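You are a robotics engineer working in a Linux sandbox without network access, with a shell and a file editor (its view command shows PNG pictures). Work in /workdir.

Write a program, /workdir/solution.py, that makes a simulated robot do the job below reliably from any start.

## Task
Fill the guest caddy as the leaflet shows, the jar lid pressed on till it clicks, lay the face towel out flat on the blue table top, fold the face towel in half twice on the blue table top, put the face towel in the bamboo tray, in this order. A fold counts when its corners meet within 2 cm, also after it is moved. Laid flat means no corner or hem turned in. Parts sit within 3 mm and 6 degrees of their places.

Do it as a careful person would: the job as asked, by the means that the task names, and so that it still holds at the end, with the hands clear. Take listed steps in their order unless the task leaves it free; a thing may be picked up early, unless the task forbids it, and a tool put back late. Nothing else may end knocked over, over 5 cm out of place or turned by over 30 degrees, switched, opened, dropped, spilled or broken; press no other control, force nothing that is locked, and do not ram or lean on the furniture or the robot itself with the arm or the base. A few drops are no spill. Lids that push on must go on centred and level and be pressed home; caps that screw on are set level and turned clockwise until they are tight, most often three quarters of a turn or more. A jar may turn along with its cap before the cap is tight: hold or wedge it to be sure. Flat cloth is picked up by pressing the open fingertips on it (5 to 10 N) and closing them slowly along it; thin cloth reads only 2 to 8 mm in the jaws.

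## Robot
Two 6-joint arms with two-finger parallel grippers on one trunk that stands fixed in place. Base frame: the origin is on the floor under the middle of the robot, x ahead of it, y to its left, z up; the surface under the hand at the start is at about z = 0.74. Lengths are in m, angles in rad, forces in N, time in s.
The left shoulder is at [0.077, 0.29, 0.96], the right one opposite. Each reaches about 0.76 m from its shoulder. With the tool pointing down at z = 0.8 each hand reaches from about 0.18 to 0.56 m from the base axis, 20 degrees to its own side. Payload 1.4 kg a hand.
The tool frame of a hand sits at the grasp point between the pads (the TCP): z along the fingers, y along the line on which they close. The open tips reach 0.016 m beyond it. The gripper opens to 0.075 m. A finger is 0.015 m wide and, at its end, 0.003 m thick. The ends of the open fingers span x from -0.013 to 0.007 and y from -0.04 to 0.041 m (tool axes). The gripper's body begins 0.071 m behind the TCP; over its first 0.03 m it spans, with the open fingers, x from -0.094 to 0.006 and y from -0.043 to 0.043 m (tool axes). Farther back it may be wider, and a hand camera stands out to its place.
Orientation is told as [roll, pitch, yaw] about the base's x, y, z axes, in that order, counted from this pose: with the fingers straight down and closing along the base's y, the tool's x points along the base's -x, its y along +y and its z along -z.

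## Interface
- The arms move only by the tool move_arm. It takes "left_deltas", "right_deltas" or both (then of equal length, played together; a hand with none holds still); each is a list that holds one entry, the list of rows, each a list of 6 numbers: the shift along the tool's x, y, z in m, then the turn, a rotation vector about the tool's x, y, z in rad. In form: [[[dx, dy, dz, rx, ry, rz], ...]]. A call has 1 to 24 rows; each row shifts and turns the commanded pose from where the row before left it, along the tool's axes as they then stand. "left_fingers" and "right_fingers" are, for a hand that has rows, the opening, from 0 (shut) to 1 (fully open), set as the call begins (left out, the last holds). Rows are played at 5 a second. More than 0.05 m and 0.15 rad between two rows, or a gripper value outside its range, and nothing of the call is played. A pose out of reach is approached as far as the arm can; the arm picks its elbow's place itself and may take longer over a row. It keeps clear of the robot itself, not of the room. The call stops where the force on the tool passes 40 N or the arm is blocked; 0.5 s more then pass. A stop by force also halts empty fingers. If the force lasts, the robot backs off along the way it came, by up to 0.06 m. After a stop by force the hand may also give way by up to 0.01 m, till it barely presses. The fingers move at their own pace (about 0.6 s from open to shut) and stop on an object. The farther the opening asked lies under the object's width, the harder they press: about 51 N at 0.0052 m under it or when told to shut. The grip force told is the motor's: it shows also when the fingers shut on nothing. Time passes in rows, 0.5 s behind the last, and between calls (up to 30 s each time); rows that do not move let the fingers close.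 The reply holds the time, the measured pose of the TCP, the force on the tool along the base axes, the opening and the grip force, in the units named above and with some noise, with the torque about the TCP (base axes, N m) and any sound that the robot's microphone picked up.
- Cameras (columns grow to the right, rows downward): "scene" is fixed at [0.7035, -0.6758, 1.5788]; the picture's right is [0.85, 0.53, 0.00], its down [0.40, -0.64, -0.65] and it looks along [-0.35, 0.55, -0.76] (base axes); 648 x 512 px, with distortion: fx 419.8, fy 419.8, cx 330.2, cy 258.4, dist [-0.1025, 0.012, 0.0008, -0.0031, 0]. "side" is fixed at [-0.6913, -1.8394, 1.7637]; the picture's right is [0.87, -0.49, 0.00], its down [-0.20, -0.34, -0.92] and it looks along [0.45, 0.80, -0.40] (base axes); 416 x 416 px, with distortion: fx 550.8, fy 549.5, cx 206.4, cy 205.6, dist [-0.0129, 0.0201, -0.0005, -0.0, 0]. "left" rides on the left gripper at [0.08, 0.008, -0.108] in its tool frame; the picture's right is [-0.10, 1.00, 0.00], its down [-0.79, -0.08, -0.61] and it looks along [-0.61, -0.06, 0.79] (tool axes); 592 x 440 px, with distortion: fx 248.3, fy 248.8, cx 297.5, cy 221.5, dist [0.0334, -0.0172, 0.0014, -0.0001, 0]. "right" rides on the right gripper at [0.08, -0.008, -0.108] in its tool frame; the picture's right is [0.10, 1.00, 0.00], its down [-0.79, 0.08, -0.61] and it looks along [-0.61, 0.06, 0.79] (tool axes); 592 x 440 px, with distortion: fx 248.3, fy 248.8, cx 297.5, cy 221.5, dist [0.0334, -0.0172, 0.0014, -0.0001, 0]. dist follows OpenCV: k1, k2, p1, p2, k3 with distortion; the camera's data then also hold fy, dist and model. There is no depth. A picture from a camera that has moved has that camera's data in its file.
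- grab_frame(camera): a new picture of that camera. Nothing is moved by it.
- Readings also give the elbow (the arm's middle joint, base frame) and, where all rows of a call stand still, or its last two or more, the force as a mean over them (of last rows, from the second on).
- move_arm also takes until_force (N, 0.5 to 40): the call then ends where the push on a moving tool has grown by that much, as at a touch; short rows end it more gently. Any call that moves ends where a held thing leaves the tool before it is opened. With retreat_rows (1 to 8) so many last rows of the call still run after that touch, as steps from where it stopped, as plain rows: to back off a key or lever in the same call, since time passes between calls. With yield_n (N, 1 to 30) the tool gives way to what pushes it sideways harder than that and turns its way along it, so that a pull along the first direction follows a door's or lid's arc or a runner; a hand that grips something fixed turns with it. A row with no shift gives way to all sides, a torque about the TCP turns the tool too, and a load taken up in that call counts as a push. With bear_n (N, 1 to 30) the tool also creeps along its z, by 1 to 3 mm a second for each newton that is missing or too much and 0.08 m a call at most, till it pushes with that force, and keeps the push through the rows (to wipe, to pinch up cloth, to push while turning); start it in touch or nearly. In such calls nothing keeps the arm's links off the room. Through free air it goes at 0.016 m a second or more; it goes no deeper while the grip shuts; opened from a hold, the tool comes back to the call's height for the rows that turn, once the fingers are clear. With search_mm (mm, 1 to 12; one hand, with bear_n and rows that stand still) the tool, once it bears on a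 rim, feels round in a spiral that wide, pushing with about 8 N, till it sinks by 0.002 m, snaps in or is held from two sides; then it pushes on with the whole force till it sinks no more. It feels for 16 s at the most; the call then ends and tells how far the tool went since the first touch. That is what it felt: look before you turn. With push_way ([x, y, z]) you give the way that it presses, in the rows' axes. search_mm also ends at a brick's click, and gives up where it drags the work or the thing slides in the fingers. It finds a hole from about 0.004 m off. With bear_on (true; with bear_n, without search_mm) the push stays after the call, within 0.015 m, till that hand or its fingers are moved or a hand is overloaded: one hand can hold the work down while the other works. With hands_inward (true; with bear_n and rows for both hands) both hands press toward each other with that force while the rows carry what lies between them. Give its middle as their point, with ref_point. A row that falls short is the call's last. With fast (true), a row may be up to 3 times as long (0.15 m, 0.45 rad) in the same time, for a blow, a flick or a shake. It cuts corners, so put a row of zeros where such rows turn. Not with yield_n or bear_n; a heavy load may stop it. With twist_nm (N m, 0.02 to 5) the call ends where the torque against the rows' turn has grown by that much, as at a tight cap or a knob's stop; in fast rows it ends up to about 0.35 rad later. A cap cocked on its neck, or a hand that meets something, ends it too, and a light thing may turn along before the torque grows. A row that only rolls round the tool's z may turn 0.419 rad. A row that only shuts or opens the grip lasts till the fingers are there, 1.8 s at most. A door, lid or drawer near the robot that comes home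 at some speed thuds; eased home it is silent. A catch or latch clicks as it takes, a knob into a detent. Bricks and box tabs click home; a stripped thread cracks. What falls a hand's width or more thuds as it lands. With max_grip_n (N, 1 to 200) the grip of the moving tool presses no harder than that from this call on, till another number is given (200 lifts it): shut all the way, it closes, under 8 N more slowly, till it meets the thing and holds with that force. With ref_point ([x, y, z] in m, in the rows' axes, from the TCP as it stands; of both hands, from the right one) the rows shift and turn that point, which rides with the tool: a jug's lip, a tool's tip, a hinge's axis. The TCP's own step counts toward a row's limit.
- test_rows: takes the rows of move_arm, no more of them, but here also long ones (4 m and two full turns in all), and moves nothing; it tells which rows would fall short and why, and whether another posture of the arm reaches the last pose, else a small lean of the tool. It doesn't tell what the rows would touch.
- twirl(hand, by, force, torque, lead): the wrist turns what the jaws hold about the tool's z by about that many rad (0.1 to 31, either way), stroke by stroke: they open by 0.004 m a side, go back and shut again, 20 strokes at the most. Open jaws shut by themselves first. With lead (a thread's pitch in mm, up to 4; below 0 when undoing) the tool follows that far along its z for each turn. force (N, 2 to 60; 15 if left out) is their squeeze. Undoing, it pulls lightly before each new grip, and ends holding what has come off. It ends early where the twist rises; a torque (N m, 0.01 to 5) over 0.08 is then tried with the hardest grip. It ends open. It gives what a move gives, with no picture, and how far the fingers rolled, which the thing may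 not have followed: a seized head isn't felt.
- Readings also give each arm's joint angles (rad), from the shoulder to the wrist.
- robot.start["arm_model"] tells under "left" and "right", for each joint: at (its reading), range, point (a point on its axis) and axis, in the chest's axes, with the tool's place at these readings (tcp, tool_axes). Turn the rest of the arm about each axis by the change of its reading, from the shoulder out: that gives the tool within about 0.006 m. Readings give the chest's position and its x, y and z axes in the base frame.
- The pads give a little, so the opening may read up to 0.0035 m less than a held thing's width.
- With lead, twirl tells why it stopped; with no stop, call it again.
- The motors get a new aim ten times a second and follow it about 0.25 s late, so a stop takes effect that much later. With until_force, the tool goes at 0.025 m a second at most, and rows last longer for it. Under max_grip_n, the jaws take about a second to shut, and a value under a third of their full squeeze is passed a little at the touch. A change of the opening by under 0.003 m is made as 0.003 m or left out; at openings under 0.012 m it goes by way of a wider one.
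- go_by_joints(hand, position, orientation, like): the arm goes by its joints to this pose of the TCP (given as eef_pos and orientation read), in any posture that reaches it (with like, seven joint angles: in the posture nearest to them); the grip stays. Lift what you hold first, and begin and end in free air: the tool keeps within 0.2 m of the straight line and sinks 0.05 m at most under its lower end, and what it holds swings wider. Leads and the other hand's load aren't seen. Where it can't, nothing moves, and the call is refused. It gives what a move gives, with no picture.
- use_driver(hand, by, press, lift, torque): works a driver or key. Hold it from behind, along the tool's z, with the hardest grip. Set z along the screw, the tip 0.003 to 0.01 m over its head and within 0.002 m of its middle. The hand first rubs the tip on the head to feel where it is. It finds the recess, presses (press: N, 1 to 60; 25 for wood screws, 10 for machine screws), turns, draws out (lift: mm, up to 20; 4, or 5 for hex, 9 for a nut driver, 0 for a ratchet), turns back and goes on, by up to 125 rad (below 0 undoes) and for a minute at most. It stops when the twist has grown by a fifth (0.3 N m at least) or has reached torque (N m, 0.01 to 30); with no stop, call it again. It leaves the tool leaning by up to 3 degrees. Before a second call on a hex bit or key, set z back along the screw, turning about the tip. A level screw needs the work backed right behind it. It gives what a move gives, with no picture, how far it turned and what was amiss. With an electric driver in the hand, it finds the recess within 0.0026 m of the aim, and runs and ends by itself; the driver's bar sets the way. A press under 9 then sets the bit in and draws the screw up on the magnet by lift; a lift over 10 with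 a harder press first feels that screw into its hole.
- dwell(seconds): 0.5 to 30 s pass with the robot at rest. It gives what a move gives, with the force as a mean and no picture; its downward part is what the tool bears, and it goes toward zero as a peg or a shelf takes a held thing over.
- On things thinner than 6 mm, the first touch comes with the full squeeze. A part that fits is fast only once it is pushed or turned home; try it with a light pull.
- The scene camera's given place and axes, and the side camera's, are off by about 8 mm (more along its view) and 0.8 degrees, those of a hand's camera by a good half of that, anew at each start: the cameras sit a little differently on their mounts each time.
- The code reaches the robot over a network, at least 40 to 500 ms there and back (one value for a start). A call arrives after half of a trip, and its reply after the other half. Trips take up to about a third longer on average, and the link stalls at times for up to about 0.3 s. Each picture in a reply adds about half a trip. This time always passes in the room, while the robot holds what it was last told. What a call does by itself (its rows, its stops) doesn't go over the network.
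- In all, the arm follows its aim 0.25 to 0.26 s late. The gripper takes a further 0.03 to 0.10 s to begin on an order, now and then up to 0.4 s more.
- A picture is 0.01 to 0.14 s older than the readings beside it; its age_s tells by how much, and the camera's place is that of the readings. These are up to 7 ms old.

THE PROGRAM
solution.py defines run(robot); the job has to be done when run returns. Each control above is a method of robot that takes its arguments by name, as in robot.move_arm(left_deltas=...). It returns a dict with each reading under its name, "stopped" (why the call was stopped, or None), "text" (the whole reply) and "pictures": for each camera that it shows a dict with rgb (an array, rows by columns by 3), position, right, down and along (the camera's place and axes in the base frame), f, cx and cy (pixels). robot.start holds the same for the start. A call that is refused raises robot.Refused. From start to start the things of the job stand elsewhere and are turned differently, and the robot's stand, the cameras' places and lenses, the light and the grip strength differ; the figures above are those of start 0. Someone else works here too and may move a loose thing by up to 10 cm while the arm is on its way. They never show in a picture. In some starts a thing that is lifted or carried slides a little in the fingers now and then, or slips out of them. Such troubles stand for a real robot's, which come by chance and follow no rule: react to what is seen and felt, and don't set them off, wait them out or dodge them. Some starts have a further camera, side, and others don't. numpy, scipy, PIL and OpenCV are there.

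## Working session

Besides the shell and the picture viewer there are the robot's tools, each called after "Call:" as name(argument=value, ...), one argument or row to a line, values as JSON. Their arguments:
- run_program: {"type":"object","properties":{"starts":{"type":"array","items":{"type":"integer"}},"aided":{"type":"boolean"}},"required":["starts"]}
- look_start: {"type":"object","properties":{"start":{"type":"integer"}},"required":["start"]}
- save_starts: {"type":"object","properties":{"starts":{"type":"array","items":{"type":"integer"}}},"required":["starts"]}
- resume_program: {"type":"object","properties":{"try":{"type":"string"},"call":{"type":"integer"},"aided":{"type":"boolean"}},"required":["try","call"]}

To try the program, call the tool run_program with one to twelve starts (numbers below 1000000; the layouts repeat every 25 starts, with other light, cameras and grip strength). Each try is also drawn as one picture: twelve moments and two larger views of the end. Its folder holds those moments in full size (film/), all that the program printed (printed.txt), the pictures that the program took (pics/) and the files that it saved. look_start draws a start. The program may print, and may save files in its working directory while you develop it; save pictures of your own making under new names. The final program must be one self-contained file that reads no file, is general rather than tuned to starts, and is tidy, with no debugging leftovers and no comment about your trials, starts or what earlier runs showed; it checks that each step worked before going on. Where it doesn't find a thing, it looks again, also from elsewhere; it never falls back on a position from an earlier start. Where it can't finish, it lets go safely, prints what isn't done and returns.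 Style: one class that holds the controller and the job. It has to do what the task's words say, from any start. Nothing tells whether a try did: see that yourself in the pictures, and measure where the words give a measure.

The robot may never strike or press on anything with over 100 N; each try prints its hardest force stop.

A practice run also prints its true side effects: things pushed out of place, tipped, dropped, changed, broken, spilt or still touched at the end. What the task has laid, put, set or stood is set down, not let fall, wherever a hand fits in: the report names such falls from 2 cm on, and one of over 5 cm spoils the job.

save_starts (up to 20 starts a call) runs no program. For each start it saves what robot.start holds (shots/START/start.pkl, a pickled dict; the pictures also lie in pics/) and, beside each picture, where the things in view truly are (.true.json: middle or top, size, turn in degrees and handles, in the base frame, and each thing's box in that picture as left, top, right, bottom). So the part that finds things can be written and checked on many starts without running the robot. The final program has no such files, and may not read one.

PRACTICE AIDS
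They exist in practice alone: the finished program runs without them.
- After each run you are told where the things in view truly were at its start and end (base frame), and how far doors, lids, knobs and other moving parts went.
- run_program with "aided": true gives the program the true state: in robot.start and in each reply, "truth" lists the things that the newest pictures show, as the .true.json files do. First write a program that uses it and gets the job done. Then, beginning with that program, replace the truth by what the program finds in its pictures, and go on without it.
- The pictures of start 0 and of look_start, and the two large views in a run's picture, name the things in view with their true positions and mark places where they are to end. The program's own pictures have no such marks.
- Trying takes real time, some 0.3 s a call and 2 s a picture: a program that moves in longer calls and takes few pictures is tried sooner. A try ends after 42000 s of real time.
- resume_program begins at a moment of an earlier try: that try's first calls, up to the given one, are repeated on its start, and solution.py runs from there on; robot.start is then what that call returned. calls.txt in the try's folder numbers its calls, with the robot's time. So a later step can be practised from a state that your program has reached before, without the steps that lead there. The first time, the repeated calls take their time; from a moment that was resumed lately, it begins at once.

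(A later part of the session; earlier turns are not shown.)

```bash
cd /workdir && cat src/50_core.py src/55_move.py src/60_find.py
```

```text
# ---------------------------------------------------------------------------- the controller

# What the filter holds.  For each arm: the lasting and the passing errors of its joint readings,
# the turn and shift of its camera on the mount, and the shift of the whole arm.  Then x, y and
# yaw of the caddy and of the tray.
LASTING = {"left": np.arange(0, 6), "right": np.arange(21, 27)}
PASSING = {"left": np.arange(6, 12), "right": np.arange(27, 33)}
MOUNT = {"left": np.arange(12, 18), "right": np.arange(33, 39)}
SHIFT = {"left": np.arange(18, 21), "right": np.arange(39, 42)}
LANDMARK = {"caddy": np.arange(42, 45), "tray": np.arange(45, 48)}
PASSING_SPREAD = np.array([0.0015, 0.002, 0.002, 0.002, 0.002, 0.003])

STIFFNESS = np.array([80.0, 80.0, 80.0, 40.0, 10.0, 10.0])   # of the joints, N m per rad
LAG = np.array([0.005, 0.012, 0.008, 0.008, 0.006, 0.006])   # of a joint behind its aim, rad

# Where the hands look from at first: x, y, yaw and pitch.
LOOKOUTS = {
    "left": [(0.38, 0.26, 0.0, 0.25), (0.37, 0.42, 1.2, 0.0), (0.36, 0.2, -1.1, 0.0),
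             (0.27, 0.44, 0.1, 0.0)],
    "right": [(0.29, -0.36, 0.0, 0.05), (0.39, -0.42, -0.9, 0.0), (0.38, -0.34, 0.9, 0.0),
              (0.39, -0.08, 0.8, 0.25)]}
PITCHES = (0.0, 0.15, 0.3, 0.45, 0.6, 0.7, -0.2, -0.4)


class GuestCaddyJob:
    """The robot's controller, and the job in terms of it."""

    def __init__(self, robot):
        self.robot, self.reading = robot, robot.start
        chest = np.array(robot.start["chest position"])
        self.arms = {hand: chain(robot.start["arm_model"][hand], chest) for hand in HANDS}
        self.aims = {hand: self.angles(hand) for hand in HANDS}
        self.adrift = set()
        self.last_seen = dict(self.aims)
        self.mean, self.spread = np.zeros(48), np.zeros((48, 48))
        self.cameras, self.table = {}, {}
        for hand in HANDS:
            self.reset(LASTING[hand], [0.02, 0.02, 0.025, 0.05, 0.05, 0.05])
            self.reset(SHIFT[hand], [0.003] * 3)
            # The readings put the TCP within millimetres, so the two errors largely cancel there.
            tcp, _, *joints = forward(self.arms[hand], self.aims[hand])
            tie = np.eye(len(self.mean))
            tie[np.ix_(SHIFT[hand], LASTING[hand])] = -jacobian(tcp, *joints)[3:]
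            self.spread = tie @ self.spread @ tie.T
            self.reset(PASSING[hand], PASSING_SPREAD)
            self.reset(MOUNT[hand], [0.008] * 3 + [0.005] * 3)
            view = make_view(robot.start["pictures"][hand])
            p, axes = self.read_pose(hand)
            self.cameras[hand] = ((view.place - p) @ axes, view.axes @ axes)
            self.table[hand] = np.array([130.0, 145.0, 160.0])
        self.fingers_seen = set()
        self.things = {}
        self.held = {}
        self.table_front = self.leaflet = self.cloth = self.heap = None

    # ------------------------------------------------------------------------ where the arms are

    def read_pose(self, hand):
        turn = Rotation.from_euler("xyz", self.reading[hand + "_orientation"])
        return np.array(self.reading[hand + "_eef_pos"]), turn.as_matrix() @ DOWN

    def angles(self, hand, pose=None):
        """The joint angles that go with a pose as it is read, by default the present one."""
        arm = self.arms[hand]
        near = np.array(self.reading[hand + "_joint angles"])[arm.used]
        return inverse(arm, *(pose or self.read_pose(hand)), near, margin=-0.1)[0]

    def true_arm(self, hand):
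        """The chain that turns the angles read into the true pose."""
        arm, shift = self.arms[hand], self.mean[SHIFT[hand]]
        zero = arm.zero - self.mean[LASTING[hand]] - self.mean[PASSING[hand]]
        return Record(**{**vars(arm), "zero": zero, "points": arm.points + shift,
                         "tcp": arm.tcp + shift})

    def pose(self, hand):
        """The TCP and the tool's axes as they truly are."""
        return forward(self.true_arm(hand), self.angles(hand))[:2]

    def reset(self, entries, spread, mean=0.0):
        self.spread[entries, :] = self.spread[:, entries] = 0.0
        self.spread[entries, entries] = np.square(spread)
        self.mean[entries] = mean

    def learn(self, slope, before, fit):
        """Takes a fit into the filter; before is the covariance that the fit began with."""
        gain = self.spread @ slope.T @ np.linalg.inv(before)
        self.mean += gain @ fit.twist
        self.spread -= gain @ (before - fit.spread) @ gain.T
        self.spread = (self.spread + self.spread.T) / 2
        for name, entries in LANDMARK.items():
            if name in self.things:
                x, y, yaw = self.mean[entries]
                self.things[name] = Record(p=np.array([x, y, TABLE]), axes=yawed(yaw))

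    def place_camera(self, view):
        """Gives a hand's view the place that its camera truly had, as far as that is known."""
        view.tcp, view.tool, *view.joints = forward(self.true_arm(view.hand), view.angles)
        (place, axes), mount = self.cameras[view.hand], self.mean[MOUNT[view.hand]]
        view.place = view.tcp + view.tool @ (place + mount[3:])
        view.axes = axes @ rot(mount[:3]).T @ view.tool.T

    def view_slope(self, view, p, rides=False):
        """How the filter's entries turn and shift a thing at p in the view."""
        slope, hand = np.zeros((6, len(self.mean))), view.hand
        slope[:3, MOUNT[hand][:3]] = slope[3:, MOUNT[hand][3:]] = -view.tool
        slope[3:, MOUNT[hand][:3]] = skew(p - view.place) @ view.tool
        if not rides:
            slope[:, LASTING[hand]] = slope[:, PASSING[hand]] = -jacobian(p, *view.joints)
            slope[3:, SHIFT[hand]] = -np.eye(3)
        return slope

    # ------------------------------------------------------------------------ looking

    def picture(self, hand):
        """A picture from a hand; the best of a few where they come overexposed."""
        views = []
        while len(views) < 4 and all(glare(view) > 0.12 for view in views):
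            views.append(make_view(self.robot.grab_frame(camera=hand)["pictures"][hand]))
        return min(views, key=glare)

    def look(self, hand):
        """A new picture from a hand, with all that it tells of the arm's errors taken in."""
        view = self.picture(hand)
        place, axes = self.cameras[hand]
        tool = view.axes.T @ axes
        view.hand, view.angles = hand, self.angles(hand, (view.place - tool @ place, tool))
        kept = np.exp(-np.abs(view.angles - self.last_seen[hand]).max() / 0.3)
        entries = PASSING[hand]
        self.mean[entries] *= kept
        self.spread[entries, :] *= kept
        self.spread[:, entries] *= kept
        self.spread[entries, entries] += (1.05 - kept ** 2) * PASSING_SPREAD ** 2
        self.last_seen[hand] = view.angles
        self.place_camera(view)
        colour = table_colour(view)
        self.table[hand] = self.table[hand] if colour is None else colour
        balance(view, self.table[hand])
        if hand not in self.fingers_seen and self.reading[hand + "_opening"] > 0.074:
            self.see_fingers(view)
        view.own = hand_mask(view, self.reading[hand + "_opening"])
        view.landmarks = [name for name in LANDMARK if self.see_landmark(view, name)]
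        return view

    def see_fingers(self, view):
        slope = self.view_slope(view, view.tcp, rides=True)
        before = slope @ self.spread @ slope.T + np.diag([0.004] * 3 + [0.0005] * 3) ** 2
        fit = fit_fingers(view, view.tcp, view.tool, before)
        if fit.share > 0.8:
            self.learn(slope, before, fit)
            self.place_camera(view)
            self.fingers_seen.add(view.hand)

    def covered(self, view, *but):
        """Mask of what hides other things in the view: the robot and the parts."""
        things = [(name, thing.p, thing.axes) for name, thing in self.things.items()
                  if name in SEATS and name not in but and name not in self.held]
        for name, grip in self.held.items():
            if name not in but and grip.hand == view.hand:
                things.append((name, view.tcp + view.tool @ grip.p, view.tool @ grip.axes))
        return hidden_by(view, things)

    def see_landmark(self, view, name):
        """Fits the caddy or the tray where it is known to be; failing that, wherever it shows."""
        hidden, entries = self.covered(view), LANDMARK[name]
        mask = colour_mask(view, SHAPES[name].colours)
        if name in self.things:
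            thing = self.things[name]
            if overlap(view, name, mask, hidden, thing.p, thing.axes)[1] < 0.3:
                return False
            self.spread[entries, entries] += np.square([0.0002, 0.0002, 0.001])
            found = locate(view, name, [self.mean[entries]], hidden)
            if found and self.fit_landmark(view, name, hidden, found):
                return True
        found = locate(view, name, blob_seeds(view, name, hidden, on_table), hidden)
        if found is None or found.score < 0.45:
            return False
        saved = self.mean.copy(), self.spread.copy(), dict(self.things)
        yaw = wrap(heading(found.axes[:, 0]), min(SHAPES[name].period, np.pi))
        for half_turn in (0.0, np.pi)[:1 + (name == "caddy")]:
            found.axes = yawed(yaw + half_turn)
            self.reset(entries, [0.1, 0.1, 0.3], [*found.p[:2], yaw + half_turn])
            self.things[name] = found
            if self.fit_landmark(view, name, hidden, found, least=130):
                return True
        self.mean, self.spread, self.things = saved
        return False

    def fit_landmark(self, view, name, hidden, start, least=50):
        thing = self.things[name]
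        slope = self.view_slope(view, thing.p)
        slope[[3, 4, 2], LANDMARK[name]] = 1.0
        before = slope @ self.spread @ slope.T + np.diag([0.001] * 3 + [0.0002] * 3) ** 2
        fit = fit_thing(view, name, thing.p, thing.axes, before, hidden, start)
        surprise = fit.twist @ np.linalg.solve(before, fit.twist)
        if fit.share < 0.6 or fit.count < least or surprise > 60:
            return False
        self.learn(slope, before, fit)
        self.place_camera(view)
        return True

    # ------------------------------------------------------------------------ moving

    def play(self, aims, fingers=None, **options):
        """Takes the hands' aims through lists of joint angles, one row each; tells of a stop."""
        aims = {hand: np.array([self.aims[hand], *angles]) for hand, angles in aims.items()}
        while True:
            rows = {hand: self.rows(hand, angles) for hand, angles in aims.items()}
            long = np.any([(norm(r[:, :3]) > 0.048) | (norm(r[:, 3:]) > 0.145)
                           for r in rows.values()], 0)
            if not long.any():
                break
            i = np.flatnonzero(long)
            aims = {hand: np.insert(q, i + 1, (q[i] + q[i + 1]) / 2, 0) for hand, q in aims.items()}
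        for hand, opening in (fingers or {}).items():
            options[hand + "_fingers"] = float(np.clip(opening / OPENING, 0.0, 1.0))
        for first in range(0, len(long), 24):
            for hand in aims:
                options[hand + "_deltas"] = [rows[hand][first:first + 24].tolist()]
            self.reading = self.robot.move_arm(**options)
            stop = self.reading["stopped"] or next(
                (key for key in self.reading if "out of reach" in key), None)
            for hand in aims:
                self.aims[hand] = aims[hand][:first + 25][-1]
                if stop or "bear_n" in options:
                    self.aims[hand] = self.angles(hand)
                    self.adrift.add(hand)
            if stop:
                break
        return stop

    def rows(self, hand, angles):
        poses = [forward(self.arms[hand], q)[:2] for q in angles]
        return np.array([[*(p2 - p1) @ axes1, *rotvec(axes1.T @ axes2)]
                         for (p1, axes1), (p2, axes2) in zip(poses, poses[1:])])

    def force(self, hand):
        return np.array(self.reading.get(hand + "_mean force", self.reading[hand + "_wrist_force"]))

    def route(self, hand, poses, counts):
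        """Joint angles along even arcs round the shoulder through true poses, in so many steps."""
        arm, angles = self.true_arm(hand), [self.angles(hand)]
        for (p, axes), count in zip(poses, counts):
            begin, (end, miss) = angles[-1], reach(arm, p, axes, 0.02)
            if miss > 0.004:
                raise Trouble(f"the {hand} hand cannot reach {np.round(p, 3)}")
            here, there = (forward(arm, q)[0] - arm.points[0] for q in (begin, end))
            swing = wrap(heading(there) - heading(here))
            for share in np.arange(1, count + 1) / count:
                q = begin + share * (end - begin)
                offset = yawed(share * swing) @ (here + share * (there @ yawed(swing) - here))
                angles.append(inverse(arm, arm.points[0] + offset, forward(arm, q)[1], q, 0.02)[0])
        return np.array(angles)

    def routes(self, paths, step):
        """Routes of equal length for hands that move together."""
        counts = []
        for hand, poses in paths.items():
            stops = [self.pose(hand), *poses]
            counts.append([max(1.0, norm(p2 - p1) / step, norm(rotvec(axes2 @ axes1.T)) / 0.12)
                           for (p1, axes1), (p2, axes2) in zip(stops, stops[1:])])
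        counts = np.ceil(np.max(counts, 0) - 1e-3).astype(int)
        return {hand: self.route(hand, poses, counts) for hand, poses in paths.items()}

    def move(self, paths, step=0.035, press=0.0, rest=0, **options):
        """Moves hands through their lists of true poses, ahead of the joints' friction.

        With press they then push down with that force; rest adds rows that stand still.
        """
        routes, aims = self.routes(paths, step), {}
        for hand, angles in routes.items():
            lag, aims[hand] = np.clip(self.aims[hand] - angles[0], -LAG, LAG), []
            for before, q in zip(angles, angles[1:]):
                lag = np.clip(lag + 4 * (q - before), -LAG, LAG)
                aims[hand].append(q + lag)
            if press:
                push = self.give(hand, angles[-1], -press * UP)
                aims[hand] += [aims[hand][-1] + push * share for share in (0.34, 0.67, 1.0)]
            aims[hand] += aims[hand][-1:] * rest
        stop = self.play(aims, **options)
        if not stop and not press and "bear_n" not in options:
            # After a stop the robot's aim is only roughly known; a free move shows where it is.
            for hand in self.adrift & set(paths):
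                self.aims[hand] = self.aims[hand] + self.angles(hand) - routes[hand][-1]
            self.adrift -= set(paths)
        return stop

    def give(self, hand, q, force):
        """How far the aim has to lie beyond the joints for the tool to push with a force."""
        tcp, _, *joints = forward(self.arms[hand], q)
        return force @ jacobian(tcp, *joints)[3:] / STIFFNESS

    def settle(self, hand, pose, within=0.001, tries=3):
        """Nudges a free hand till its readings put it at the pose."""
        for _ in range(tries):
            p, axes = self.pose(hand)
            if norm((pose[0] - p) * [1, 1, 0.5]) < within and norm(rotvec(pose[1] @ axes.T)) < 0.02:
                break
            q = self.angles(hand)
            wanted = inverse(self.true_arm(hand), *pose, q)[0]
            self.play({hand: [self.aims[hand] + wanted - q]})

    def go(self, hand, *poses, opening=None, **options):
        fingers = None if opening is None else {hand: opening}
        return self.move({hand: poses}, fingers=fingers, **options)

    def grip(self, openings, rows=3, **options):
        """Opens or shuts fingers while the hands stand still."""
        return self.play({hand: [self.aims[hand]] * rows for hand in openings}, openings, **options)

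    # ------------------------------------------------------------------------ finding things

    def survey(self, hands, shift=0.0):
        """Pictures from the hands' lookouts, or from beside them."""
        views = []
        for lookouts in zip(*(LOOKOUTS[hand] for hand in hands)):
            self.travel({hand: self.lifted(hand, (at([x + 0.4 * shift, y - SIDE[hand] * shift], 0.99),
                                                  tool_axes(yaw + 4 * shift, pitch)), 0.0)
                         for hand, (x, y, yaw, pitch) in zip(hands, lookouts)}, OPENING)
            views += [self.look(hand) for hand in hands]
        for view in views:
            self.place_camera(view)
        return views

    def see_room(self, views):
        """Finds the table's front edge and the leaflet."""
        table, _ = plan_map(views, [colour_mask(view, ["table"]) for view in views], TABLE)
        white, _ = plan_map(views, [colour_mask(view, ["white"]) for view in views], TABLE)
        beyond, _ = plan_map(views, [view.light < -0.45 for view in views], TABLE)
        ahead = PLAN[..., 0] - self.things["caddy"].p[0]
        front = straight_edge(beyond * (ahead < -0.1), table)
        leaflet = straight_edge(table * (ahead > 0.0), white)
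        if front is not None:
            self.table_front = front[:, 0].max()
        if leaflet is not None:
            self.leaflet = leaflet_solid(leaflet, table)

    def see_part(self, views, name, near=None):
        """Finds a part that stands on the table, anywhere or near a place; tells if it did."""
        def allowed(x, y):
            point = np.array([[x, y, TABLE + 0.01]])
            return (0.14 < x < self.things["caddy"].p[0] + 0.2 and -0.3 < y < 0.68
                    and gaps(point, self.solids(*SHAPES)).min() > 0.0
                    and (near is None or norm(point[0, :2] - near[:2]) < 0.16))

        hidden, found = [self.covered(view, name) for view in views], []
        for view, mask in zip(views, hidden):
            thing = locate(view, name, blob_seeds(view, name, mask, allowed), mask)
            if thing and thing.score > 0.4 and all(norm(thing.p - f.p) > 0.01 for f in found):
                found.append(thing)
        for thing in found:
            seed = [*thing.p[:2], heading(thing.axes[:, 0])]
            again = [locate(view, name, [seed], mask) for view, mask in zip(views, hidden)]
            scores = [a.score if norm(a.p - thing.p) < 0.02 else 0.0 for a in again if a]
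            thing.score = np.mean(sorted(scores)[-2:])
        best = max(found, key=lambda thing: thing.score, default=None)
        if best is None or best.score < 0.55:
            return False
        self.things[name] = best
        return True

    def fit_part(self, view, name):
        """Sharpens a standing part's place by its outline in a near view."""
        thing = self.things[name]
        turn = 0.1 if SHAPES[name].period else 1e-4
        spread = np.diag([0.004, 0.004, turn, 0.004, 0.004, 0.0007]) ** 2
        fit = fit_thing(view, name, thing.p, thing.axes, spread, self.covered(view, name))
        if fit.share > 0.4:
            self.things[name] = Record(p=at(fit.p, thing.p[2]), axes=yawed(heading(fit.axes[:, 0])))
        return fit

    def find(self, names, hands=("left",)):
        """Looks for things from ever new places till all are found."""
        for shift in (0.0, 0.05, -0.05):
            views = self.survey(hands, shift)
            if "caddy" in self.things:
                if self.leaflet is None:
                    self.see_room(views)
                for name in names:
                    if name in SEATS and name not in self.things:
                        self.see_part(views, name)
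            if all(name in self.things for name in names):
                return views
        raise Trouble("cannot find the " + ", ".join(n for n in names if n not in self.things))
```

```bash
cd /workdir && cat src/35_cloth.py dev/harness.py dev/spy.py dev/lib.py
```

```text
# ---------------------------------------------------------------------------- cloth

TOWEL = 0.295           # length of a hem
CLOTH = TABLE + 0.004   # level of a single layer
PINCH = 0.042           # opening of the fingers as they come down on cloth
INSET = 0.017           # how far inside a corner they come down
BITE = 0.017            # how much cloth the inner finger draws in as they shut across an edge
DRAG = 0.045            # how far the towel is dragged as it is laid, which unrolls its far hem
# Turns of a hand from the way that leads into a corner, each with its cost.  The surest grip
# shuts across one of the corner's edges.
TWISTS = {0.8: 0.0, -0.8: 0.0, 2.35: 0.1, -2.35: 0.1, 0.0: 0.4, np.pi: 0.4, 1.57: 0.5, -1.57: 0.5}
PLAN = np.moveaxis(np.mgrid[0.08:0.9:0.001, -0.7:0.5:0.001], 0, -1)


def plan_map(views, images, z):
    """The views' images laid on the level z and blended, and where any view shows that level."""
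    coarse = np.dstack([PLAN[2::5, 2::5], np.full_like(PLAN[2::5, 2::5, 0], z)])
    total, weight = np.zeros((2,) + PLAN.shape[:2], np.float32)
    for view, image in zip(views, images):
        pixels, far = (cv2.resize(values.astype(np.float32), PLAN.shape[1::-1])
                       for values in (project(view, coarse), norm(coarse - view.place)))
        shown = 1 - cv2.dilate(view.own, np.ones((7, 7), np.uint8)).astype(np.float32)
        shown[:2] = shown[-2:] = shown[:, :2] = shown[:, -2:] = 0.0
        trust = sample(shown, pixels) / far ** 8
        total += trust * sample(image.astype(np.float32), pixels)
        weight += trust
    return total / np.maximum(weight, 1e-6), weight > 0


def straight_edge(before, after):
    """The ends of the longest straight line at which one map gives way to the other along x."""
    change = cv2.blur(np.roll(before, 5, 0) * np.roll(after, -5, 0), (3, 5))[:, ::4]
    points = PLAN[:, ::4][(change > 0.4) & (change == maximum_filter1d(change, 15, 0))]
    best = points[:0]
    for yaw in np.arange(-0.6, 0.6, 0.01):
        across = points @ yawed(yaw)[:2, 0]
        counts, limits = np.histogram(across, np.arange(-0.3, 1.2, 0.004))
        mine = points[np.abs(across - limits[np.argmax(counts[1:] + counts[:-1]) + 1]) < 0.005]
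        best = max(best, mine, key=len)
    if len(best) < 25:
        return None
    middle, way = line_through(best[np.argsort(best[:, 1])])
    return middle + np.percentile((best - middle) @ way, [2, 98])[:, None] * way


def cloth_outline(views, z=CLOTH):
    """The towel's outline on the table, anticlockwise and a point a millimetre, or None.

    It holds what all views agree on, which leaves out cloth that only stands in the line of
    sight.  seen tells for each point whether the views show what lies beyond it.
    """
    share, known = np.ones(PLAN.shape[:2], np.float32), np.zeros(PLAN.shape[:2], bool)
    for view in views:
        near = cv2.dilate(colour_mask(view, ["towel"]), np.ones((5, 5), np.uint8)) > 0.5
        yellow, shown = plan_map([view], [np.clip(-view.blue / 0.9, 0, 1) * near], z)
        share, known = np.where(shown, np.minimum(share, yellow), share), known | shown
    mask = cv2.GaussianBlur(share * known, (0, 0), 1.0) > 0.5
    mask = cv2.morphologyEx(mask.astype(np.uint8), cv2.MORPH_OPEN, np.ones((3, 3), np.uint8))
    contours = cv2.findContours(mask, cv2.RETR_EXTERNAL, cv2.CHAIN_APPROX_NONE)[0]
    contour = max(contours, key=cv2.contourArea, default=None)
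    if contour is None or cv2.contourArea(contour) < 1500:
        return None
    points = PLAN[0, 0] + 0.001 * gaussian_filter1d(contour[:, 0, ::-1].astype(float), 1.5, axis=0,
                                                    mode="wrap")
    area = cv2.contourArea(points.astype(np.float32), oriented=True)
    points = resampled(points if area > 0 else points[::-1], 0.001)[0]
    known = cv2.erode(known.astype(np.uint8), np.ones((9, 9), np.uint8))
    i, j = np.round((points - PLAN[0, 0]) / 0.001).astype(int).T
    return Record(points=points, seen=known[i, j] > 0, area=abs(area), middle=points.mean(0))


def line_through(points):
    """A point on the line that fits the points best, and its way from the first to the last."""
    middle = points.mean(0)
    way = np.linalg.svd(points - middle, full_matrices=False)[2][0]
    return middle, way * np.sign(way @ (points[-1] - points[0]))


def crossing(line, other):
    (p, way), (q, other_way) = line, other
    normal = turned_left(other_way)
    return p + way * ((q - p) @ normal) / (way @ normal)


def bends(cloth, arm=18):
    """How far the outline turns to the left at each point, judged over arm millimetres."""
    ahead = np.roll(cloth.points, -arm, 0) - cloth.points
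    behind = cloth.points - np.roll(cloth.points, arm, 0)
    return np.arctan2((turned_left(behind) * ahead).sum(1), (behind * ahead).sum(1))


def cloth_corners(cloth):
    """The outline's sharp corners in their order, each with the way that leads into the cloth
    and a doubt that it is a true corner which lies flat and alone."""
    turn, wide, corners = bends(cloth), bends(cloth, 45), []
    for i in np.flatnonzero((turn > 0.7) & (turn == maximum_filter1d(turn, 31, mode="wrap"))):
        around = np.arange(i - 30, i + 31) % len(turn)
        if cloth.seen[around[18:-18]].all():
            points = cloth.points[around]
            inward = unit(unit(points[0] - points[30]) + unit(points[-1] - points[30]))
            doubt = 2 * max(0.0, 1.2 - turn[i], turn[i] - 2.0) + 2 * max(0.0, 1.3 - wide[i])
            corners.append(Record(index=i, xy=points[30], inward=inward, doubt=doubt))
    return corners


def hems(cloth):
    """Pairs of corners that may be the ends of a hem, in the outline's order, the likeliest first."""
    corners, turn, found = cloth_corners(cloth), bends(cloth), []
    for a, b in permutations(corners, 2):
        between = np.arange(a.index, a.index + (b.index - a.index) % len(turn)) % len(turn)
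        inner, short = turn[between[20:-20]], TOWEL - 0.001 * len(between)
        if abs(short) < 0.07:
            doubt = (a.doubt + b.doubt + abs(short) / 0.025
                     + 2 * max(0.0, inner.max() - 0.6) + 3 * max(0.0, -inner.min() - 0.3))
            found.append(Record(ends=(a, b), doubt=doubt))
    return sorted(found, key=lambda hem: hem.doubt)


def near_corner(view, corner):
    """The corner as a near view shows it."""
    cloth = cloth_outline([view])
    if cloth is not None:
        other = min(cloth_corners(cloth), key=lambda c: norm(c.xy - corner.xy), default=None)
        if other and norm(other.xy - corner.xy) < 0.035:
            return other.xy
        if norm(cloth.points - corner.xy).min() < 0.012:
            return corner.xy
    raise Trouble("the towel is not where it was seen")


def quadrangle(cloth):
    """The four straight sides that fit the outline: their corners in order, and for each corner
    how far the cloth stays away from it; misfit is how far the outline strays from the sides."""
    points = cloth.points
    corners = cv2.boxPoints(cv2.minAreaRect((points * 1000).astype(np.float32))) / 1000.0
    corners = corners[np.argsort([heading(corner - cloth.middle) for corner in corners])]
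    for _ in range(3):
        ways = np.roll(corners, -1, 0) - corners
        along = ((points[:, None] - corners) * ways).sum(-1) / norm(ways) ** 2
        off = np.abs(((points[:, None] - corners) * turned_left(unit(ways))).sum(-1))
        sides = []
        for i in range(4):
            mine = (off.argmin(1) == i) & (np.abs(along[:, i] - 0.5) < 0.42) & cloth.seen
            if mine.sum() < 30:
                return None
            sides.append(line_through(points[mine]))
        corners = np.array([crossing(sides[i - 1], sides[i]) for i in range(4)])
    corners = np.roll(corners, -np.argmin(corners @ [1.0, -1.0]), 0)
    return Record(corners=corners, sides=norm(np.roll(corners, -1, 0) - corners),
                  missing=norm(points[:, None] - corners).min(0),
                  misfit=off.min(1)[cloth.seen].max())


def corners_of(points):
    """The corners of a rectangle, each with the way that halves its angle."""
    inward = unit(unit(np.roll(points, 1, 0) - points) + unit(np.roll(points, -1, 0) - points))
    return [Record(xy=xy, inward=way) for xy, way in zip(points, inward)]


def flat_corners(cloth):
    """The towel's corners, from near left by way of near right, if it lies flat; else None."""
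    shape = quadrangle(cloth)
    if (shape is None or shape.sides.min() < TOWEL - 0.012 or shape.missing.max() > 0.014
            or shape.misfit > 0.012):
        return None
    return shape.corners


def swung(first, last, shares):
    """The two ends of a hem on their way from one place to another, at shares of that way."""
    (a, b), (c, d), shares = np.array(first)[:, :2], np.array(last)[:, :2], np.array(shares)
    angles = heading(b - a) + shares * wrap(heading(d - c) - heading(b - a))
    lengths = norm(b - a) + shares * (norm(d - c) - norm(b - a))
    half = (lengths / 2 * np.array([np.cos(angles), np.sin(angles)])).T
    middles = (a + b + np.outer(shares, c + d - a - b)) / 2
    return middles - half, middles + half


def arc(first, last, height):
    shares = np.linspace(0.0, 1.0, 25)
    return first + np.outer(shares, last - first) + np.outer(np.sin(np.pi * shares), height * UP)


# ============================================================================ DEV HARNESS
import pickle, time, traceback, inspect
np.set_printoptions(precision=3, suppress=True, linewidth=200)
_LOG = open('log.txt', 'w')
_T = [0.0, 0]; EXTRA = {}
def log(*a):
    print('[%d %.0f]' % (_T[1], _T[0]), *a, file=_LOG, flush=True)
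class Tap:
    def __init__(s, robot):
        s.r = robot; s.start = robot.start; s.Refused = robot.Refused; s.calls = []; s.truth = robot.start.get('truth')
    def __getattr__(s, name):
        f = getattr(s.r, name)
        def call(**kw):
            t0 = time.process_time()
            r = f(**kw)
            _T[1] += 1; _T[0] = r.get('time_s', _T[0])
            if r.get('truth'): s.truth = r['truth']
            rr = dict(r)
            if r.get('pictures'):
                rr['pictures'] = {c: {**p, 'rgb': cv2.imencode('.png', np.ascontiguousarray(p['rgb']))[1]} for c, p in r['pictures'].items()}
            s.calls.append((name, kw, rr))
            if r.get('stopped'): log('STOP', r['stopped'])
            for line in r['text'].split('\n'):
                if 'heard' in line or 'first touch' in line or 'out of reach' in line: log('TEXT', line[:300])
            return r
        return call
    def thing(s, name):
        return next((t for t in s.truth or [] if t['name'] == name), None)
def tapped(main):
    def run(robot):
        tap = Tap(robot)
        try:
            main(tap)
        except Exception:
            log(traceback.format_exc()); print(traceback.format_exc()[-600:])
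        pickle.dump(dict(start=robot.start, calls=tap.calls, **EXTRA), open('log.pkl', 'wb'))
    return run

TRUE_NAME = dict(dish='soap dish', soap='guest soap', jar='balm jar', lid='jar lid', bottle='lotion bottle', mug='tooth mug', caddy='guest caddy', tray='bamboo tray')
def mm(v): return np.round(np.asarray(v) * 1000, 1).tolist()
def true_of(J, name):
    t = next((t for t in J.robot.truth or [] if t['name'] == TRUE_NAME[name] and 'centre' in t), None)
    return t and (np.array([*t['centre'][:2], t['foot_top_z'][0]]), np.radians(t['yaw'] + 90), t['tilt'])
def versus(J, name):
    t, th = true_of(J, name), J.things.get(name)
    if not t or not th: return f'{name} none'
    per = SHAPES[name].period
    return f"{name} {mm(th.p - t[0])}" + (' %.1fdeg' % np.degrees(wrap(heading(th.axes[:, 0]) - t[1], min(per, np.pi))) if per else '')
def in_seat(J, name):
    t, c = true_of(J, name), true_of(J, 'caddy')
    if not t or not c: return 'no truth'
    return f"true rel seat {mm((t[0] - c[0]) @ yawed(c[1]) - [0, SEATS[name][0], SEATS[name][1]])} yaw {np.degrees(wrap(t[1] - c[1], np.pi)):.0f} tilt {t[2]}"
def spy(name, say):
    if not hasattr(GuestCaddyJob, name): return
    f = getattr(GuestCaddyJob, name)
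    def g(self, *a, **k):
        try: r = f(self, *a, **k)
        except Trouble as e:
            if not getattr(e, 'told', 0): log('TROUBLE in', name, e); e.told = 1
            raise
        try: s = say(self, r, *a, **k)
        except Exception as e: s = 'spy error %r' % e
        if s is not None: log(name, s)
        return r
    setattr(GuestCaddyJob, name, g)
def short(r): return r and {k: np.round(v, 3).tolist() for k, v in vars(r).items() if isinstance(v, (float, int, np.floating))}
spy('find', lambda J, r, names, *a, **k: [versus(J, n) for n in J.things] + [J.table_front, [v.landmarks for v in r]])
spy('see_part', lambda J, r, views, n, *a: f'{n} ' + ('%.2f' % J.things[n].score if r else 'NOT FOUND'))
spy('fit_part', lambda J, r, v, n: f'{versus(J, n)} share {r.share:.2f} n {r.count} {v.landmarks}')
spy('plan_hold', lambda J, r, n, *a, **k: f'{n} {short(r)}')
spy('see_held', lambda J, r, v, n: f'{n} twist {mm(r.twist[:3] @ v.tool)} {mm(r.twist[3:] @ v.tool)} share {r.share:.2f} n {r.count} {v.landmarks} est rel seat {mm((r.p - J.seat(n).p) @ J.seat(n).axes)} {in_seat(J, n)}')
spy('settle', lambda J, r, h, pose, *a, **k: f'err {mm(J.pose(h)[0] - pose[0])} ' + ''.join(in_seat(J, n) for n in J.held))
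spy('grip', lambda J, r, o, *a, **k: [(J.reading[h + '_opening'], J.reading[h + '_finger_force']) for h in o])
spy('go', lambda J, r, h, *p, **k: f"press {k['press']} err {mm(J.pose(h)[0] - p[-1][0])} F {J.force(h)} " + ''.join(in_seat(J, n) for n in J.held) if k.get('press') else None)
spy('play', lambda J, r, aims, *a, **k: 'SEARCH ' + ''.join(in_seat(J, n) for n in J.held) if 'search_mm' in k else None)
spy('travel', lambda J, r, *a, **k: None)
spy('pick', lambda J, r, n, *a, **k: None)
spy('insert', lambda J, r, n, *a, **k: f'DONE {n} {in_seat(J, n)} {versus(J, "caddy")}')
STATES = {}
_look = GuestCaddyJob.look
def look(self, hand):
    STATES[_T[1] + 1] = pickle.dumps({k: v for k, v in vars(self).items() if k not in ('robot', 'arms') and k != 'reading'} | {'reading': {k: v for k, v in self.reading.items() if k not in ('pictures', 'text')}})
    pickle.dump(STATES, open('states.pkl', 'wb'))
    return _look(self, hand)
GuestCaddyJob.look = look
import glob,sys,pickle,json,os,time
sys.path.insert(0,'/workdir/dev')
open('/tmp/all.py','w').write(''.join(open(_f).read() for _f in sorted(glob.glob('/workdir/src/*.py'))))
exec(compile(open('/tmp/all.py').read(),'/tmp/all.py','exec'))
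from cam import load, truth
from montage import montage
np.set_printoptions(precision=2,suppress=True,linewidth=200)
NAMES={'soap dish':'dish','guest soap':'soap','balm jar':'jar','jar lid':'lid','lotion bottle':'bottle','tooth mug':'mug','guest caddy':'caddy','bamboo tray':'tray','leaflet':'leaflet'}
def rpy(o): return Rotation.from_euler('xyz',o).as_matrix()@DOWN
def bgr(v): return np.ascontiguousarray(np.clip(v['rgb'] if isinstance(v,dict) else v.rgb,0,255).astype(np.uint8)[...,::-1])
def true_pose(t):
    return np.array([t['centre'][0],t['centre'][1],t['foot_top_z'][0]]),yawed(np.radians(t['yaw']+90))
def big(v,s=3): return cv2.resize(bgr(v),None,fx=s,fy=s,interpolation=cv2.INTER_CUBIC)
def dots(o,uv,s=3,col=(0,0,255),r=1):
    for a in np.reshape(uv,(-1,2)):
        if np.abs(a).max()<5000: cv2.circle(o,tuple(((a+0.5)*s-0.5).round().astype(int).tolist()),r,col,-1)

def log(*a): print(*a)
def run_log(r):
    D=pickle.load(open(glob.glob(f'/workdir/runs/{r}/log.pkl')[0],'rb'))
    for n,kw,rr in D['calls']:
        for p in (rr.get('pictures') or {}).values(): p['rgb']=cv2.imdecode(p['rgb'],1)
    return D
class Fake:
    def __init__(s,start): s.start=start
    def grab_frame(s,camera): return s.r
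def replay(r,upto=None):
    "yields (call number, job, view, reply) for each hand picture"
    D=run_log(r); rb=Fake(D['start']); J=GuestCaddyJob(rb)
    for i,(n,kw,rr) in enumerate(D['calls'][:upto]):
        if n=='grab_frame':
            if kw['camera'] in HANDS: rb.r=rr; yield i+1,J,J.look(kw['camera']),rr
        elif 'left_eef_pos' in rr: J.reading=rr
def top(views,c,half=0.25,z=0.744,s=1000):
    g=np.moveaxis(np.mgrid[c[0]+half:c[0]-half:-1/s,c[1]+half:c[1]-half:-1/s],0,-1)
    ims=[sample(v.rgb,project(v,np.dstack([g,np.full(g.shape[:2],z)]))) for v in views]
    o=np.ascontiguousarray(np.max(ims,0).astype(np.uint8)[...,::-1])
    return o,(lambda p:((np.array(c[:2])+half-np.array(p)[...,:2])*s)[...,::-1])
def towel_truth(rr): return next((t for t in rr.get('truth') or [] if t['name']=='face towel'),None)
def draw_cloth(views,cl,t=None,half=0.22):
    o,px=top(views,cl.middle,half)
    dots(o,px(cl.points[cl.seen][::4]),1,(0,255,0),0); dots(o,px(cl.points[~cl.seen][::4]),1,(0,0,255),1)
    for c in cloth_corners(cl):
        cv2.line(o,tuple(px(c.xy).astype(int).tolist()),tuple(px(c.xy+.03*c.inward).astype(int).tolist()),(255,0,0),2); cv2.putText(o,'%.1f'%c.doubt,tuple((px(c.xy-.01*c.inward)+[-20,0]).astype(int).tolist()),0,.4,(120,0,0),1)
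    H=hems(cl)[:2]
    for k,h in enumerate(H):
        a,b=[px(e.xy).astype(int) for e in h.ends]; cv2.line(o,tuple(a.tolist()),tuple(b.tolist()),(255,0,255),2-k); cv2.putText(o,'%.1f'%h.doubt,tuple(((a+b)//2).tolist()),0,.5,(0,0,0),2)
    if t:
        for i,c in enumerate(t['own_corners']): dots(o,px(c),1,(0,0,255),3); cv2.putText(o,str(i),tuple((px(c)+4).astype(int).tolist()),0,.5,(0,0,255),1)
    return o
def layout(s):
    T={}
    for k in (s%25+25,s%25):
        if k<40: T.update(truth(k))
    return T
class Replayer:
    "feeds a run's logged replies to the present code, whatever it asks; stops at the first call of another kind"
    Refused=RuntimeError
    def __init__(s,r): s.D=run_log(r); s.start=s.D['start']; s.i=0
def states(r):
    return pickle.load(open(f'/workdir/runs/{r}/states.pkl','rb'))
def job_at(D,S,k):
    "the job as it was just before grab_frame call k, with a robot that returns that picture"
    J=GuestCaddyJob.__new__(GuestCaddyJob); vars(J).update(pickle.loads(S[k])); J.robot=Fake(D['start']); J.robot.r=D['calls'][k-1][2]
    if 'arms' not in D: D['arms']=GuestCaddyJob(J.robot).arms
    J.arms=D['arms']; return J
def restore(r,call,D=None):
    D=D or run_log(r); J=job_at(D,states(r),call)
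    return J,D['calls'][call-1][1]['camera'],J.robot.r
def overlay(J,v,s=2,crop=(0,300)):
    o=big(v,s)
    for n,t in J.things.items():
        if n in J.held: g=J.held[n]; t=Record(p=v.tcp+v.tool@g.p,axes=v.tool@g.axes)
        if overlap(v,n,v.dark.astype(np.float32),v.dark*0,t.p,t.axes)[1]<.05: continue
        pts=bright_edges(v,n,t.p,t.axes)[0] if len(SHAPES[n].edges) else outline(v,n,t.p,t.axes)[0]
        dots(o,project(v,pts),s,(0,0,255) if n in J.held else (255,0,0),1)
    return o[crop[0]*s:crop[1]*s]
```

```bash
cd /workdir && cat src/57_plan.py src/65_parts.py; ls src
```

```text
    # ------------------------------------------------------------------------ choosing poses

    def solids(self, *but):
        return [solid_of(name, thing) for name, thing in self.things.items()
                if name not in but and name not in self.held] + [self.leaflet] * bool(self.leaflet)

    def reaches(self, hand, *poses, opening=OPENING):
        """Whether the arm takes these poses with something to spare."""
        arm = self.true_arm(hand)
        for p, axes in poses:
            if norm(p - 0.22 * axes[:, 2] - arm.points[1]) > 0.56:
                return False
            q, miss = reach(arm, p, axes, 0.08)
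            if (miss > 5e-4 or body_gap(self.arms[hand], q, opening) < 0.0
                    or inverse(arm, p + 0.012 * unit(p - arm.points[1]), axes, q, 0.08)[1] > 5e-4):
                return False
        return True

    def room(self, hand, pose, opening, rise, solids):
        """The gap that a hand keeps on its way down to a pose; -1 where it cannot get there."""
        poses = [raised(pose, height) for height in {0.0, rise / 2, rise}]
        least = min(gaps(hand_points(*pose, opening), solids).min() for pose in poses)
        return least if least > 0 and self.reaches(hand, *poses, opening=opening) else -1.0

    def apart(self, poses, opening=OPENING):
        return arms_gap(self.arms, {hand: reach(self.true_arm(hand), *poses[hand])[0]
                                    for hand in HANDS}, opening)

    def bearing(self, hand, p):
        return heading(at(p, 0.0) - self.arms[hand].points[0])

    def lifted(self, hand, pose, level):
        """The pose raised to a level, and drawn in or out as far as the arm needs for that."""
        p, axes = pose
        inward = unit(at(self.arms[hand].points[0] - p, 0.0))
        for pull in sorted(np.arange(-0.08, 0.2, 0.02), key=abs):
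            high = at(p, max(p[2], level)) + pull * inward, axes
            if self.reaches(hand, high):
                return high
        return pose

    def leeway(self, paths, opening):
        """By how much moving hands keep farther from things than they should; below 0 if not."""
        routes = self.routes(paths, 0.02)
        arms = {hand: self.true_arm(hand) for hand in HANDS}
        angles, solids, table = {hand: self.angles(hand) for hand in HANDS}, self.solids(), []
        solids += [self.heap] if self.heap else []
        for stage in zip(*routes.values()):
            angles.update(zip(routes, stage))
            row = [[arms_gap(self.arms, angles, opening) + 0.01]]
            for hand in routes:
                p, axes, joints, _ = forward(arms[hand], angles[hand])
                points = [hand_points(p, axes, opening)] + [
                    (np.vstack(SHAPES[name].bodies) @ grip.axes.T + grip.p) @ axes.T + p
                    for name, grip in self.held.items() if grip.hand == hand]
                row += [[body_gap(self.arms[hand], angles[hand], opening) + 0.01],
                        gaps(np.vstack(points), solids), gaps(joints[3:], solids) - 0.04]
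            table.append(np.concatenate(row))
        wanted = np.minimum(0.02, np.minimum(table[0], table[-1]) - 0.004)
        return (np.array(table) - wanted).min()

    def travel(self, goals, opening=None):
        """Takes hands to their poses by the lowest way that is clear."""
        fingers = None if opening is None else dict.fromkeys(goals, opening)
        width = opening or max(self.reading[hand + "_opening"] for hand in goals)
        for _ in range(2):
            ways = []
            for level in (0.0, 0.86, 0.9, 0.95, 1.0):
                paths = {hand: [self.lifted(hand, pose, level) for pose in (self.pose(hand), goal)]
                         * (level > 0) + [goal] for hand, goal in goals.items()}
                ways.append((self.leeway(paths, width), paths))
                if ways[-1][0] >= 0:
                    break
            leeway, paths = max(ways, key=lambda way: way[0])
            if leeway < -0.012:
                raise Trouble("no clear way for the " + " and ".join(goals) + " hand")
            stop = self.move(paths, fingers=fingers)
            if not stop or all(norm(self.pose(hand)[0] - goals[hand][0]) < 0.012 for hand in goals):
                return
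            if "out of reach" not in stop:
                break
        raise Trouble(stop)

    def vantage(self, hand, points):
        """A pose from which the hand's camera shows most of the points, steeply and from near."""
        place, camera = self.cameras[hand]
        shoulder = self.arms[hand].points[0]
        facing, poses, costs = self.bearing(hand, points.mean(0)), [], []
        spots = np.array([at(shoulder + far * yawed(facing + swing)[:, 0], z) for far, swing, z in product(
            np.arange(0.2, 0.56, 0.04), (-0.6, -0.3, 0.0, 0.3, 0.6), (0.92, 0.96, 1.0, 1.04, 1.08))])
        for yaw, pitch in product(np.arange(-1.6, 1.61, 0.4), (-0.15, 0.0, 0.15, 0.3, 0.45)):
            axes = tool_axes(facing + yaw, pitch)
            eyes = spots + axes @ place
            rays = points - eyes[:, None]
            x, y, depth = np.moveaxis(rays @ axes @ camera.T, -1, 0)
            x, y = np.abs(x) / np.maximum(depth, 0.01), y / np.maximum(depth, 0.01)
            shown = (x < 1.1) & (np.abs(y) < 0.82) & ((y < -0.15) | (x > np.minimum(0.55 + 0.75 * y, 0.8)))
            cost = 3 * (1 - shown.mean(1)) + (norm(rays[..., :2]) / -rays[..., 2]).mean(1) \
                + norm(rays).mean(1)
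            poses += [(spot, axes) for spot in spots]
            costs += list(np.where(eyes[:, 0] > STAND.half[0] + 0.01, cost, np.inf))
        return next(poses[i] for i in np.argsort(costs)
                    if self.room(hand, poses[i], OPENING, 0.0, self.solids()) > 0.025)

    def rest_pose(self, hand):
        return np.array([0.29, SIDE[hand] * 0.42, 0.99]), tool_axes(SIDE[hand] * 0.3, 0.05)

    def park(self, *hands):
        """Takes empty hands out to their own sides."""
        goals = {hand: self.rest_pose(hand) for hand in hands
                 if norm(self.pose(hand)[0] - self.rest_pose(hand)[0]) > 0.03}
        if goals:
            self.travel(goals, OPENING)

    # ------------------------------------------------------------------------ the caddy's parts

    def seat(self, name):
        """The pose in which a part belongs."""
        caddy, (along, height) = self.things["caddy"], SEATS[name]
        return Record(p=caddy.p + caddy.axes @ [0.0, along, height], axes=caddy.axes)

    def hold_pose(self, name, thing, yaw, pitch):
        axes = tool_axes(yaw, pitch)
        return thing.p + HOLDS[name].height * UP - axes @ PAD, axes

    def best_hold(self, name, thing, pitch, slack, but):
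        """The yaw at which the left hand best gets round a part, and how good that is."""
        facing = self.bearing("left", thing.p)
        yaws = facing + np.arange(-2.0, 2.01, 0.2)
        if SHAPES[name].period:
            yaws = heading(thing.axes[:, 0]) + np.array([0.0, np.pi])
        best, solids = (-1.0, 0.0), self.solids(name, *but)
        for yaw in sorted(wrap(yaws - facing) + facing, key=lambda y: abs(y - facing / 2)):
            bias = 0.002 * abs(yaw - facing / 2)
            if best[0] > 0.014 - bias:
                break
            room = self.room("left", self.hold_pose(name, thing, yaw, pitch),
                             HOLDS[name].width + slack, HOLDS[name].rise, solids)
            best = max(best, (min(room, 0.014) - bias, yaw))
        return best

    def plan_hold(self, name, goal):
        """The hand's pitch, its yaw at the part, and its yaw at the goal; None if none will do."""
        plans = []
        for pitch in PITCHES:
            take, yaw = self.best_hold(name, self.things[name], pitch, 0.024, ())
            put, put_yaw = self.best_hold(name, goal, pitch, 0.01, HOLDS[name].bed)
            if min(take, put) > -0.5:
                plans.append((min(take, put) + 0.2 * (take + put) - 0.008 * abs(pitch),
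                              Record(pitch=pitch, yaw=yaw, put_yaw=put_yaw, take=take, put=put)))
        return max(plans, key=lambda plan: plan[0])[1] if plans else None

    def pick(self, name, goal):
        """Takes a part off the table in a hold that also suits its goal."""
        hand, hold = "left", HOLDS[name]
        opening = min(OPENING, hold.width + 0.024)
        for _ in range(5):
            if name not in self.things:
                self.find([name])
            plan, before = self.plan_hold(name, goal), self.things[name]
            if plan is None:
                raise Trouble(f"no way to take the {name}")
            pose = self.hold_pose(name, before, plan.yaw, plan.pitch)
            self.travel({hand: raised(pose, hold.rise)}, opening)
            view = self.look(hand)
            if not self.see_part([view], name, before.p):
                del self.things[name]
                continue
            self.fit_part(view, name)
            thing = self.things[name]
            turn = wrap(heading(thing.axes[:, 0]) - heading(before.axes[:, 0]), np.pi)
            turn *= bool(SHAPES[name].period)
            if norm(thing.p - before.p) < 0.012 and abs(turn) < 0.25:
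                break
        else:
            raise Trouble(f"the {name} does not stay put")
        pose = self.hold_pose(name, thing, plan.yaw + turn, plan.pitch)
        self.go(hand, raised(pose, hold.rise - 0.005), raised(pose, 0.002), step=0.015)
        self.settle(hand, pose, 0.002, 2)
        self.fit_part(self.look(hand), name)
        p, axes = self.pose(hand)
        thing = self.things[name]
        self.grip({hand: 0.0}, max_grip_n=hold.force)
        if abs(self.reading[hand + "_opening"] - hold.width + 0.001) > 0.005:
            self.grip({hand: opening}, rows=2)
            self.go(hand, raised(pose, hold.rise), step=0.02)
            raise Trouble(f"missed the {name}")
        across = yawed(heading(axes[:, 1]) - np.pi / 2)
        middle = (thing.p + hold.height * UP - p) @ axes * [1, 0, 1]
        self.held[name] = Record(hand=hand, p=middle - hold.height * axes[2], axes=axes.T @ across,
                                 spread=np.diag([0.01, 0.04, 0.02, 0.002, 0.0007, 0.0015]) ** 2)
        stop = self.go(hand, raised(pose, hold.rise), step=0.015)
        if stop:
            raise Trouble(stop)
        return plan

    def see_held(self, view, name):
        """Fits the part in the fingers."""
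        grip = self.held[name]
        turn = np.kron(np.eye(2), view.tool)
        fit = fit_thing(view, name, view.tcp + view.tool @ grip.p, view.tool @ grip.axes,
                        turn @ grip.spread @ turn.T, self.covered(view, name))
        if fit.share > 0.4:
            grip.p, grip.axes = (fit.p - view.tcp) @ view.tool, view.tool.T @ fit.axes
        return fit

    def carry_pose(self, name, goal, yaw):
        """The pose of the hand, facing about this way, that has the held part at the goal."""
        grip = self.held[name]
        axes = goal.axes @ grip.axes.T
        turn = wrap(yaw - heading(axes[:, 1]) + np.pi / 2)
        if SHAPES[name].period:
            turn = np.pi * round(turn / np.pi)
        axes = yawed(turn) @ axes
        return goal.p - axes @ grip.p, axes

    def insert(self, name, yaw):
        """Sets the held part into its seat."""
        hand, hold = "left", HOLDS[name]
        over = hold.depth + 0.008
        self.travel({hand: raised(self.carry_pose(name, self.seat(name), yaw), over + 0.008)})
        for _ in range(2):
            self.see_held(self.look(hand), name)
            pose = self.carry_pose(name, self.seat(name), yaw)
            self.go(hand, raised(pose, over), step=0.01)
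            self.settle(hand, raised(pose, over))
        self.go(hand, pose, step=0.005, press=4.0, rest=1)
        self.look(hand)
        if self.pose(hand)[0][2] - pose[0][2] > hold.depth / 2:
            self.play({hand: [self.aims[hand]] * 2}, bear_n=8.0, search_mm=5.0,
                      push_way=(-self.pose(hand)[1][2]).tolist())
            self.look(hand)
        if name == "lid":
            for force in (12.0, 22.0, 32.0):
                self.go(hand, self.pose(hand), press=force, rest=1)
        self.go(hand, self.pose(hand))
        self.grip({hand: hold.width + 0.01}, rows=2)
        del self.held[name]
        self.things[name] = self.seat(name)
        self.go(hand, raised(self.pose(hand), hold.rise), step=0.015)
        self.look(hand)

    def fill_caddy(self):
        for name in SEATS:
            self.insert(name, self.pick(name, self.seat(name)).put_yaw)
00_head.py
10_geom.py
20_shapes.py
30_vision.py
35_cloth.py
37_body.py
50_core.py
55_move.py
57_plan.py
60_find.py
65_parts.py
70_towel.py
```

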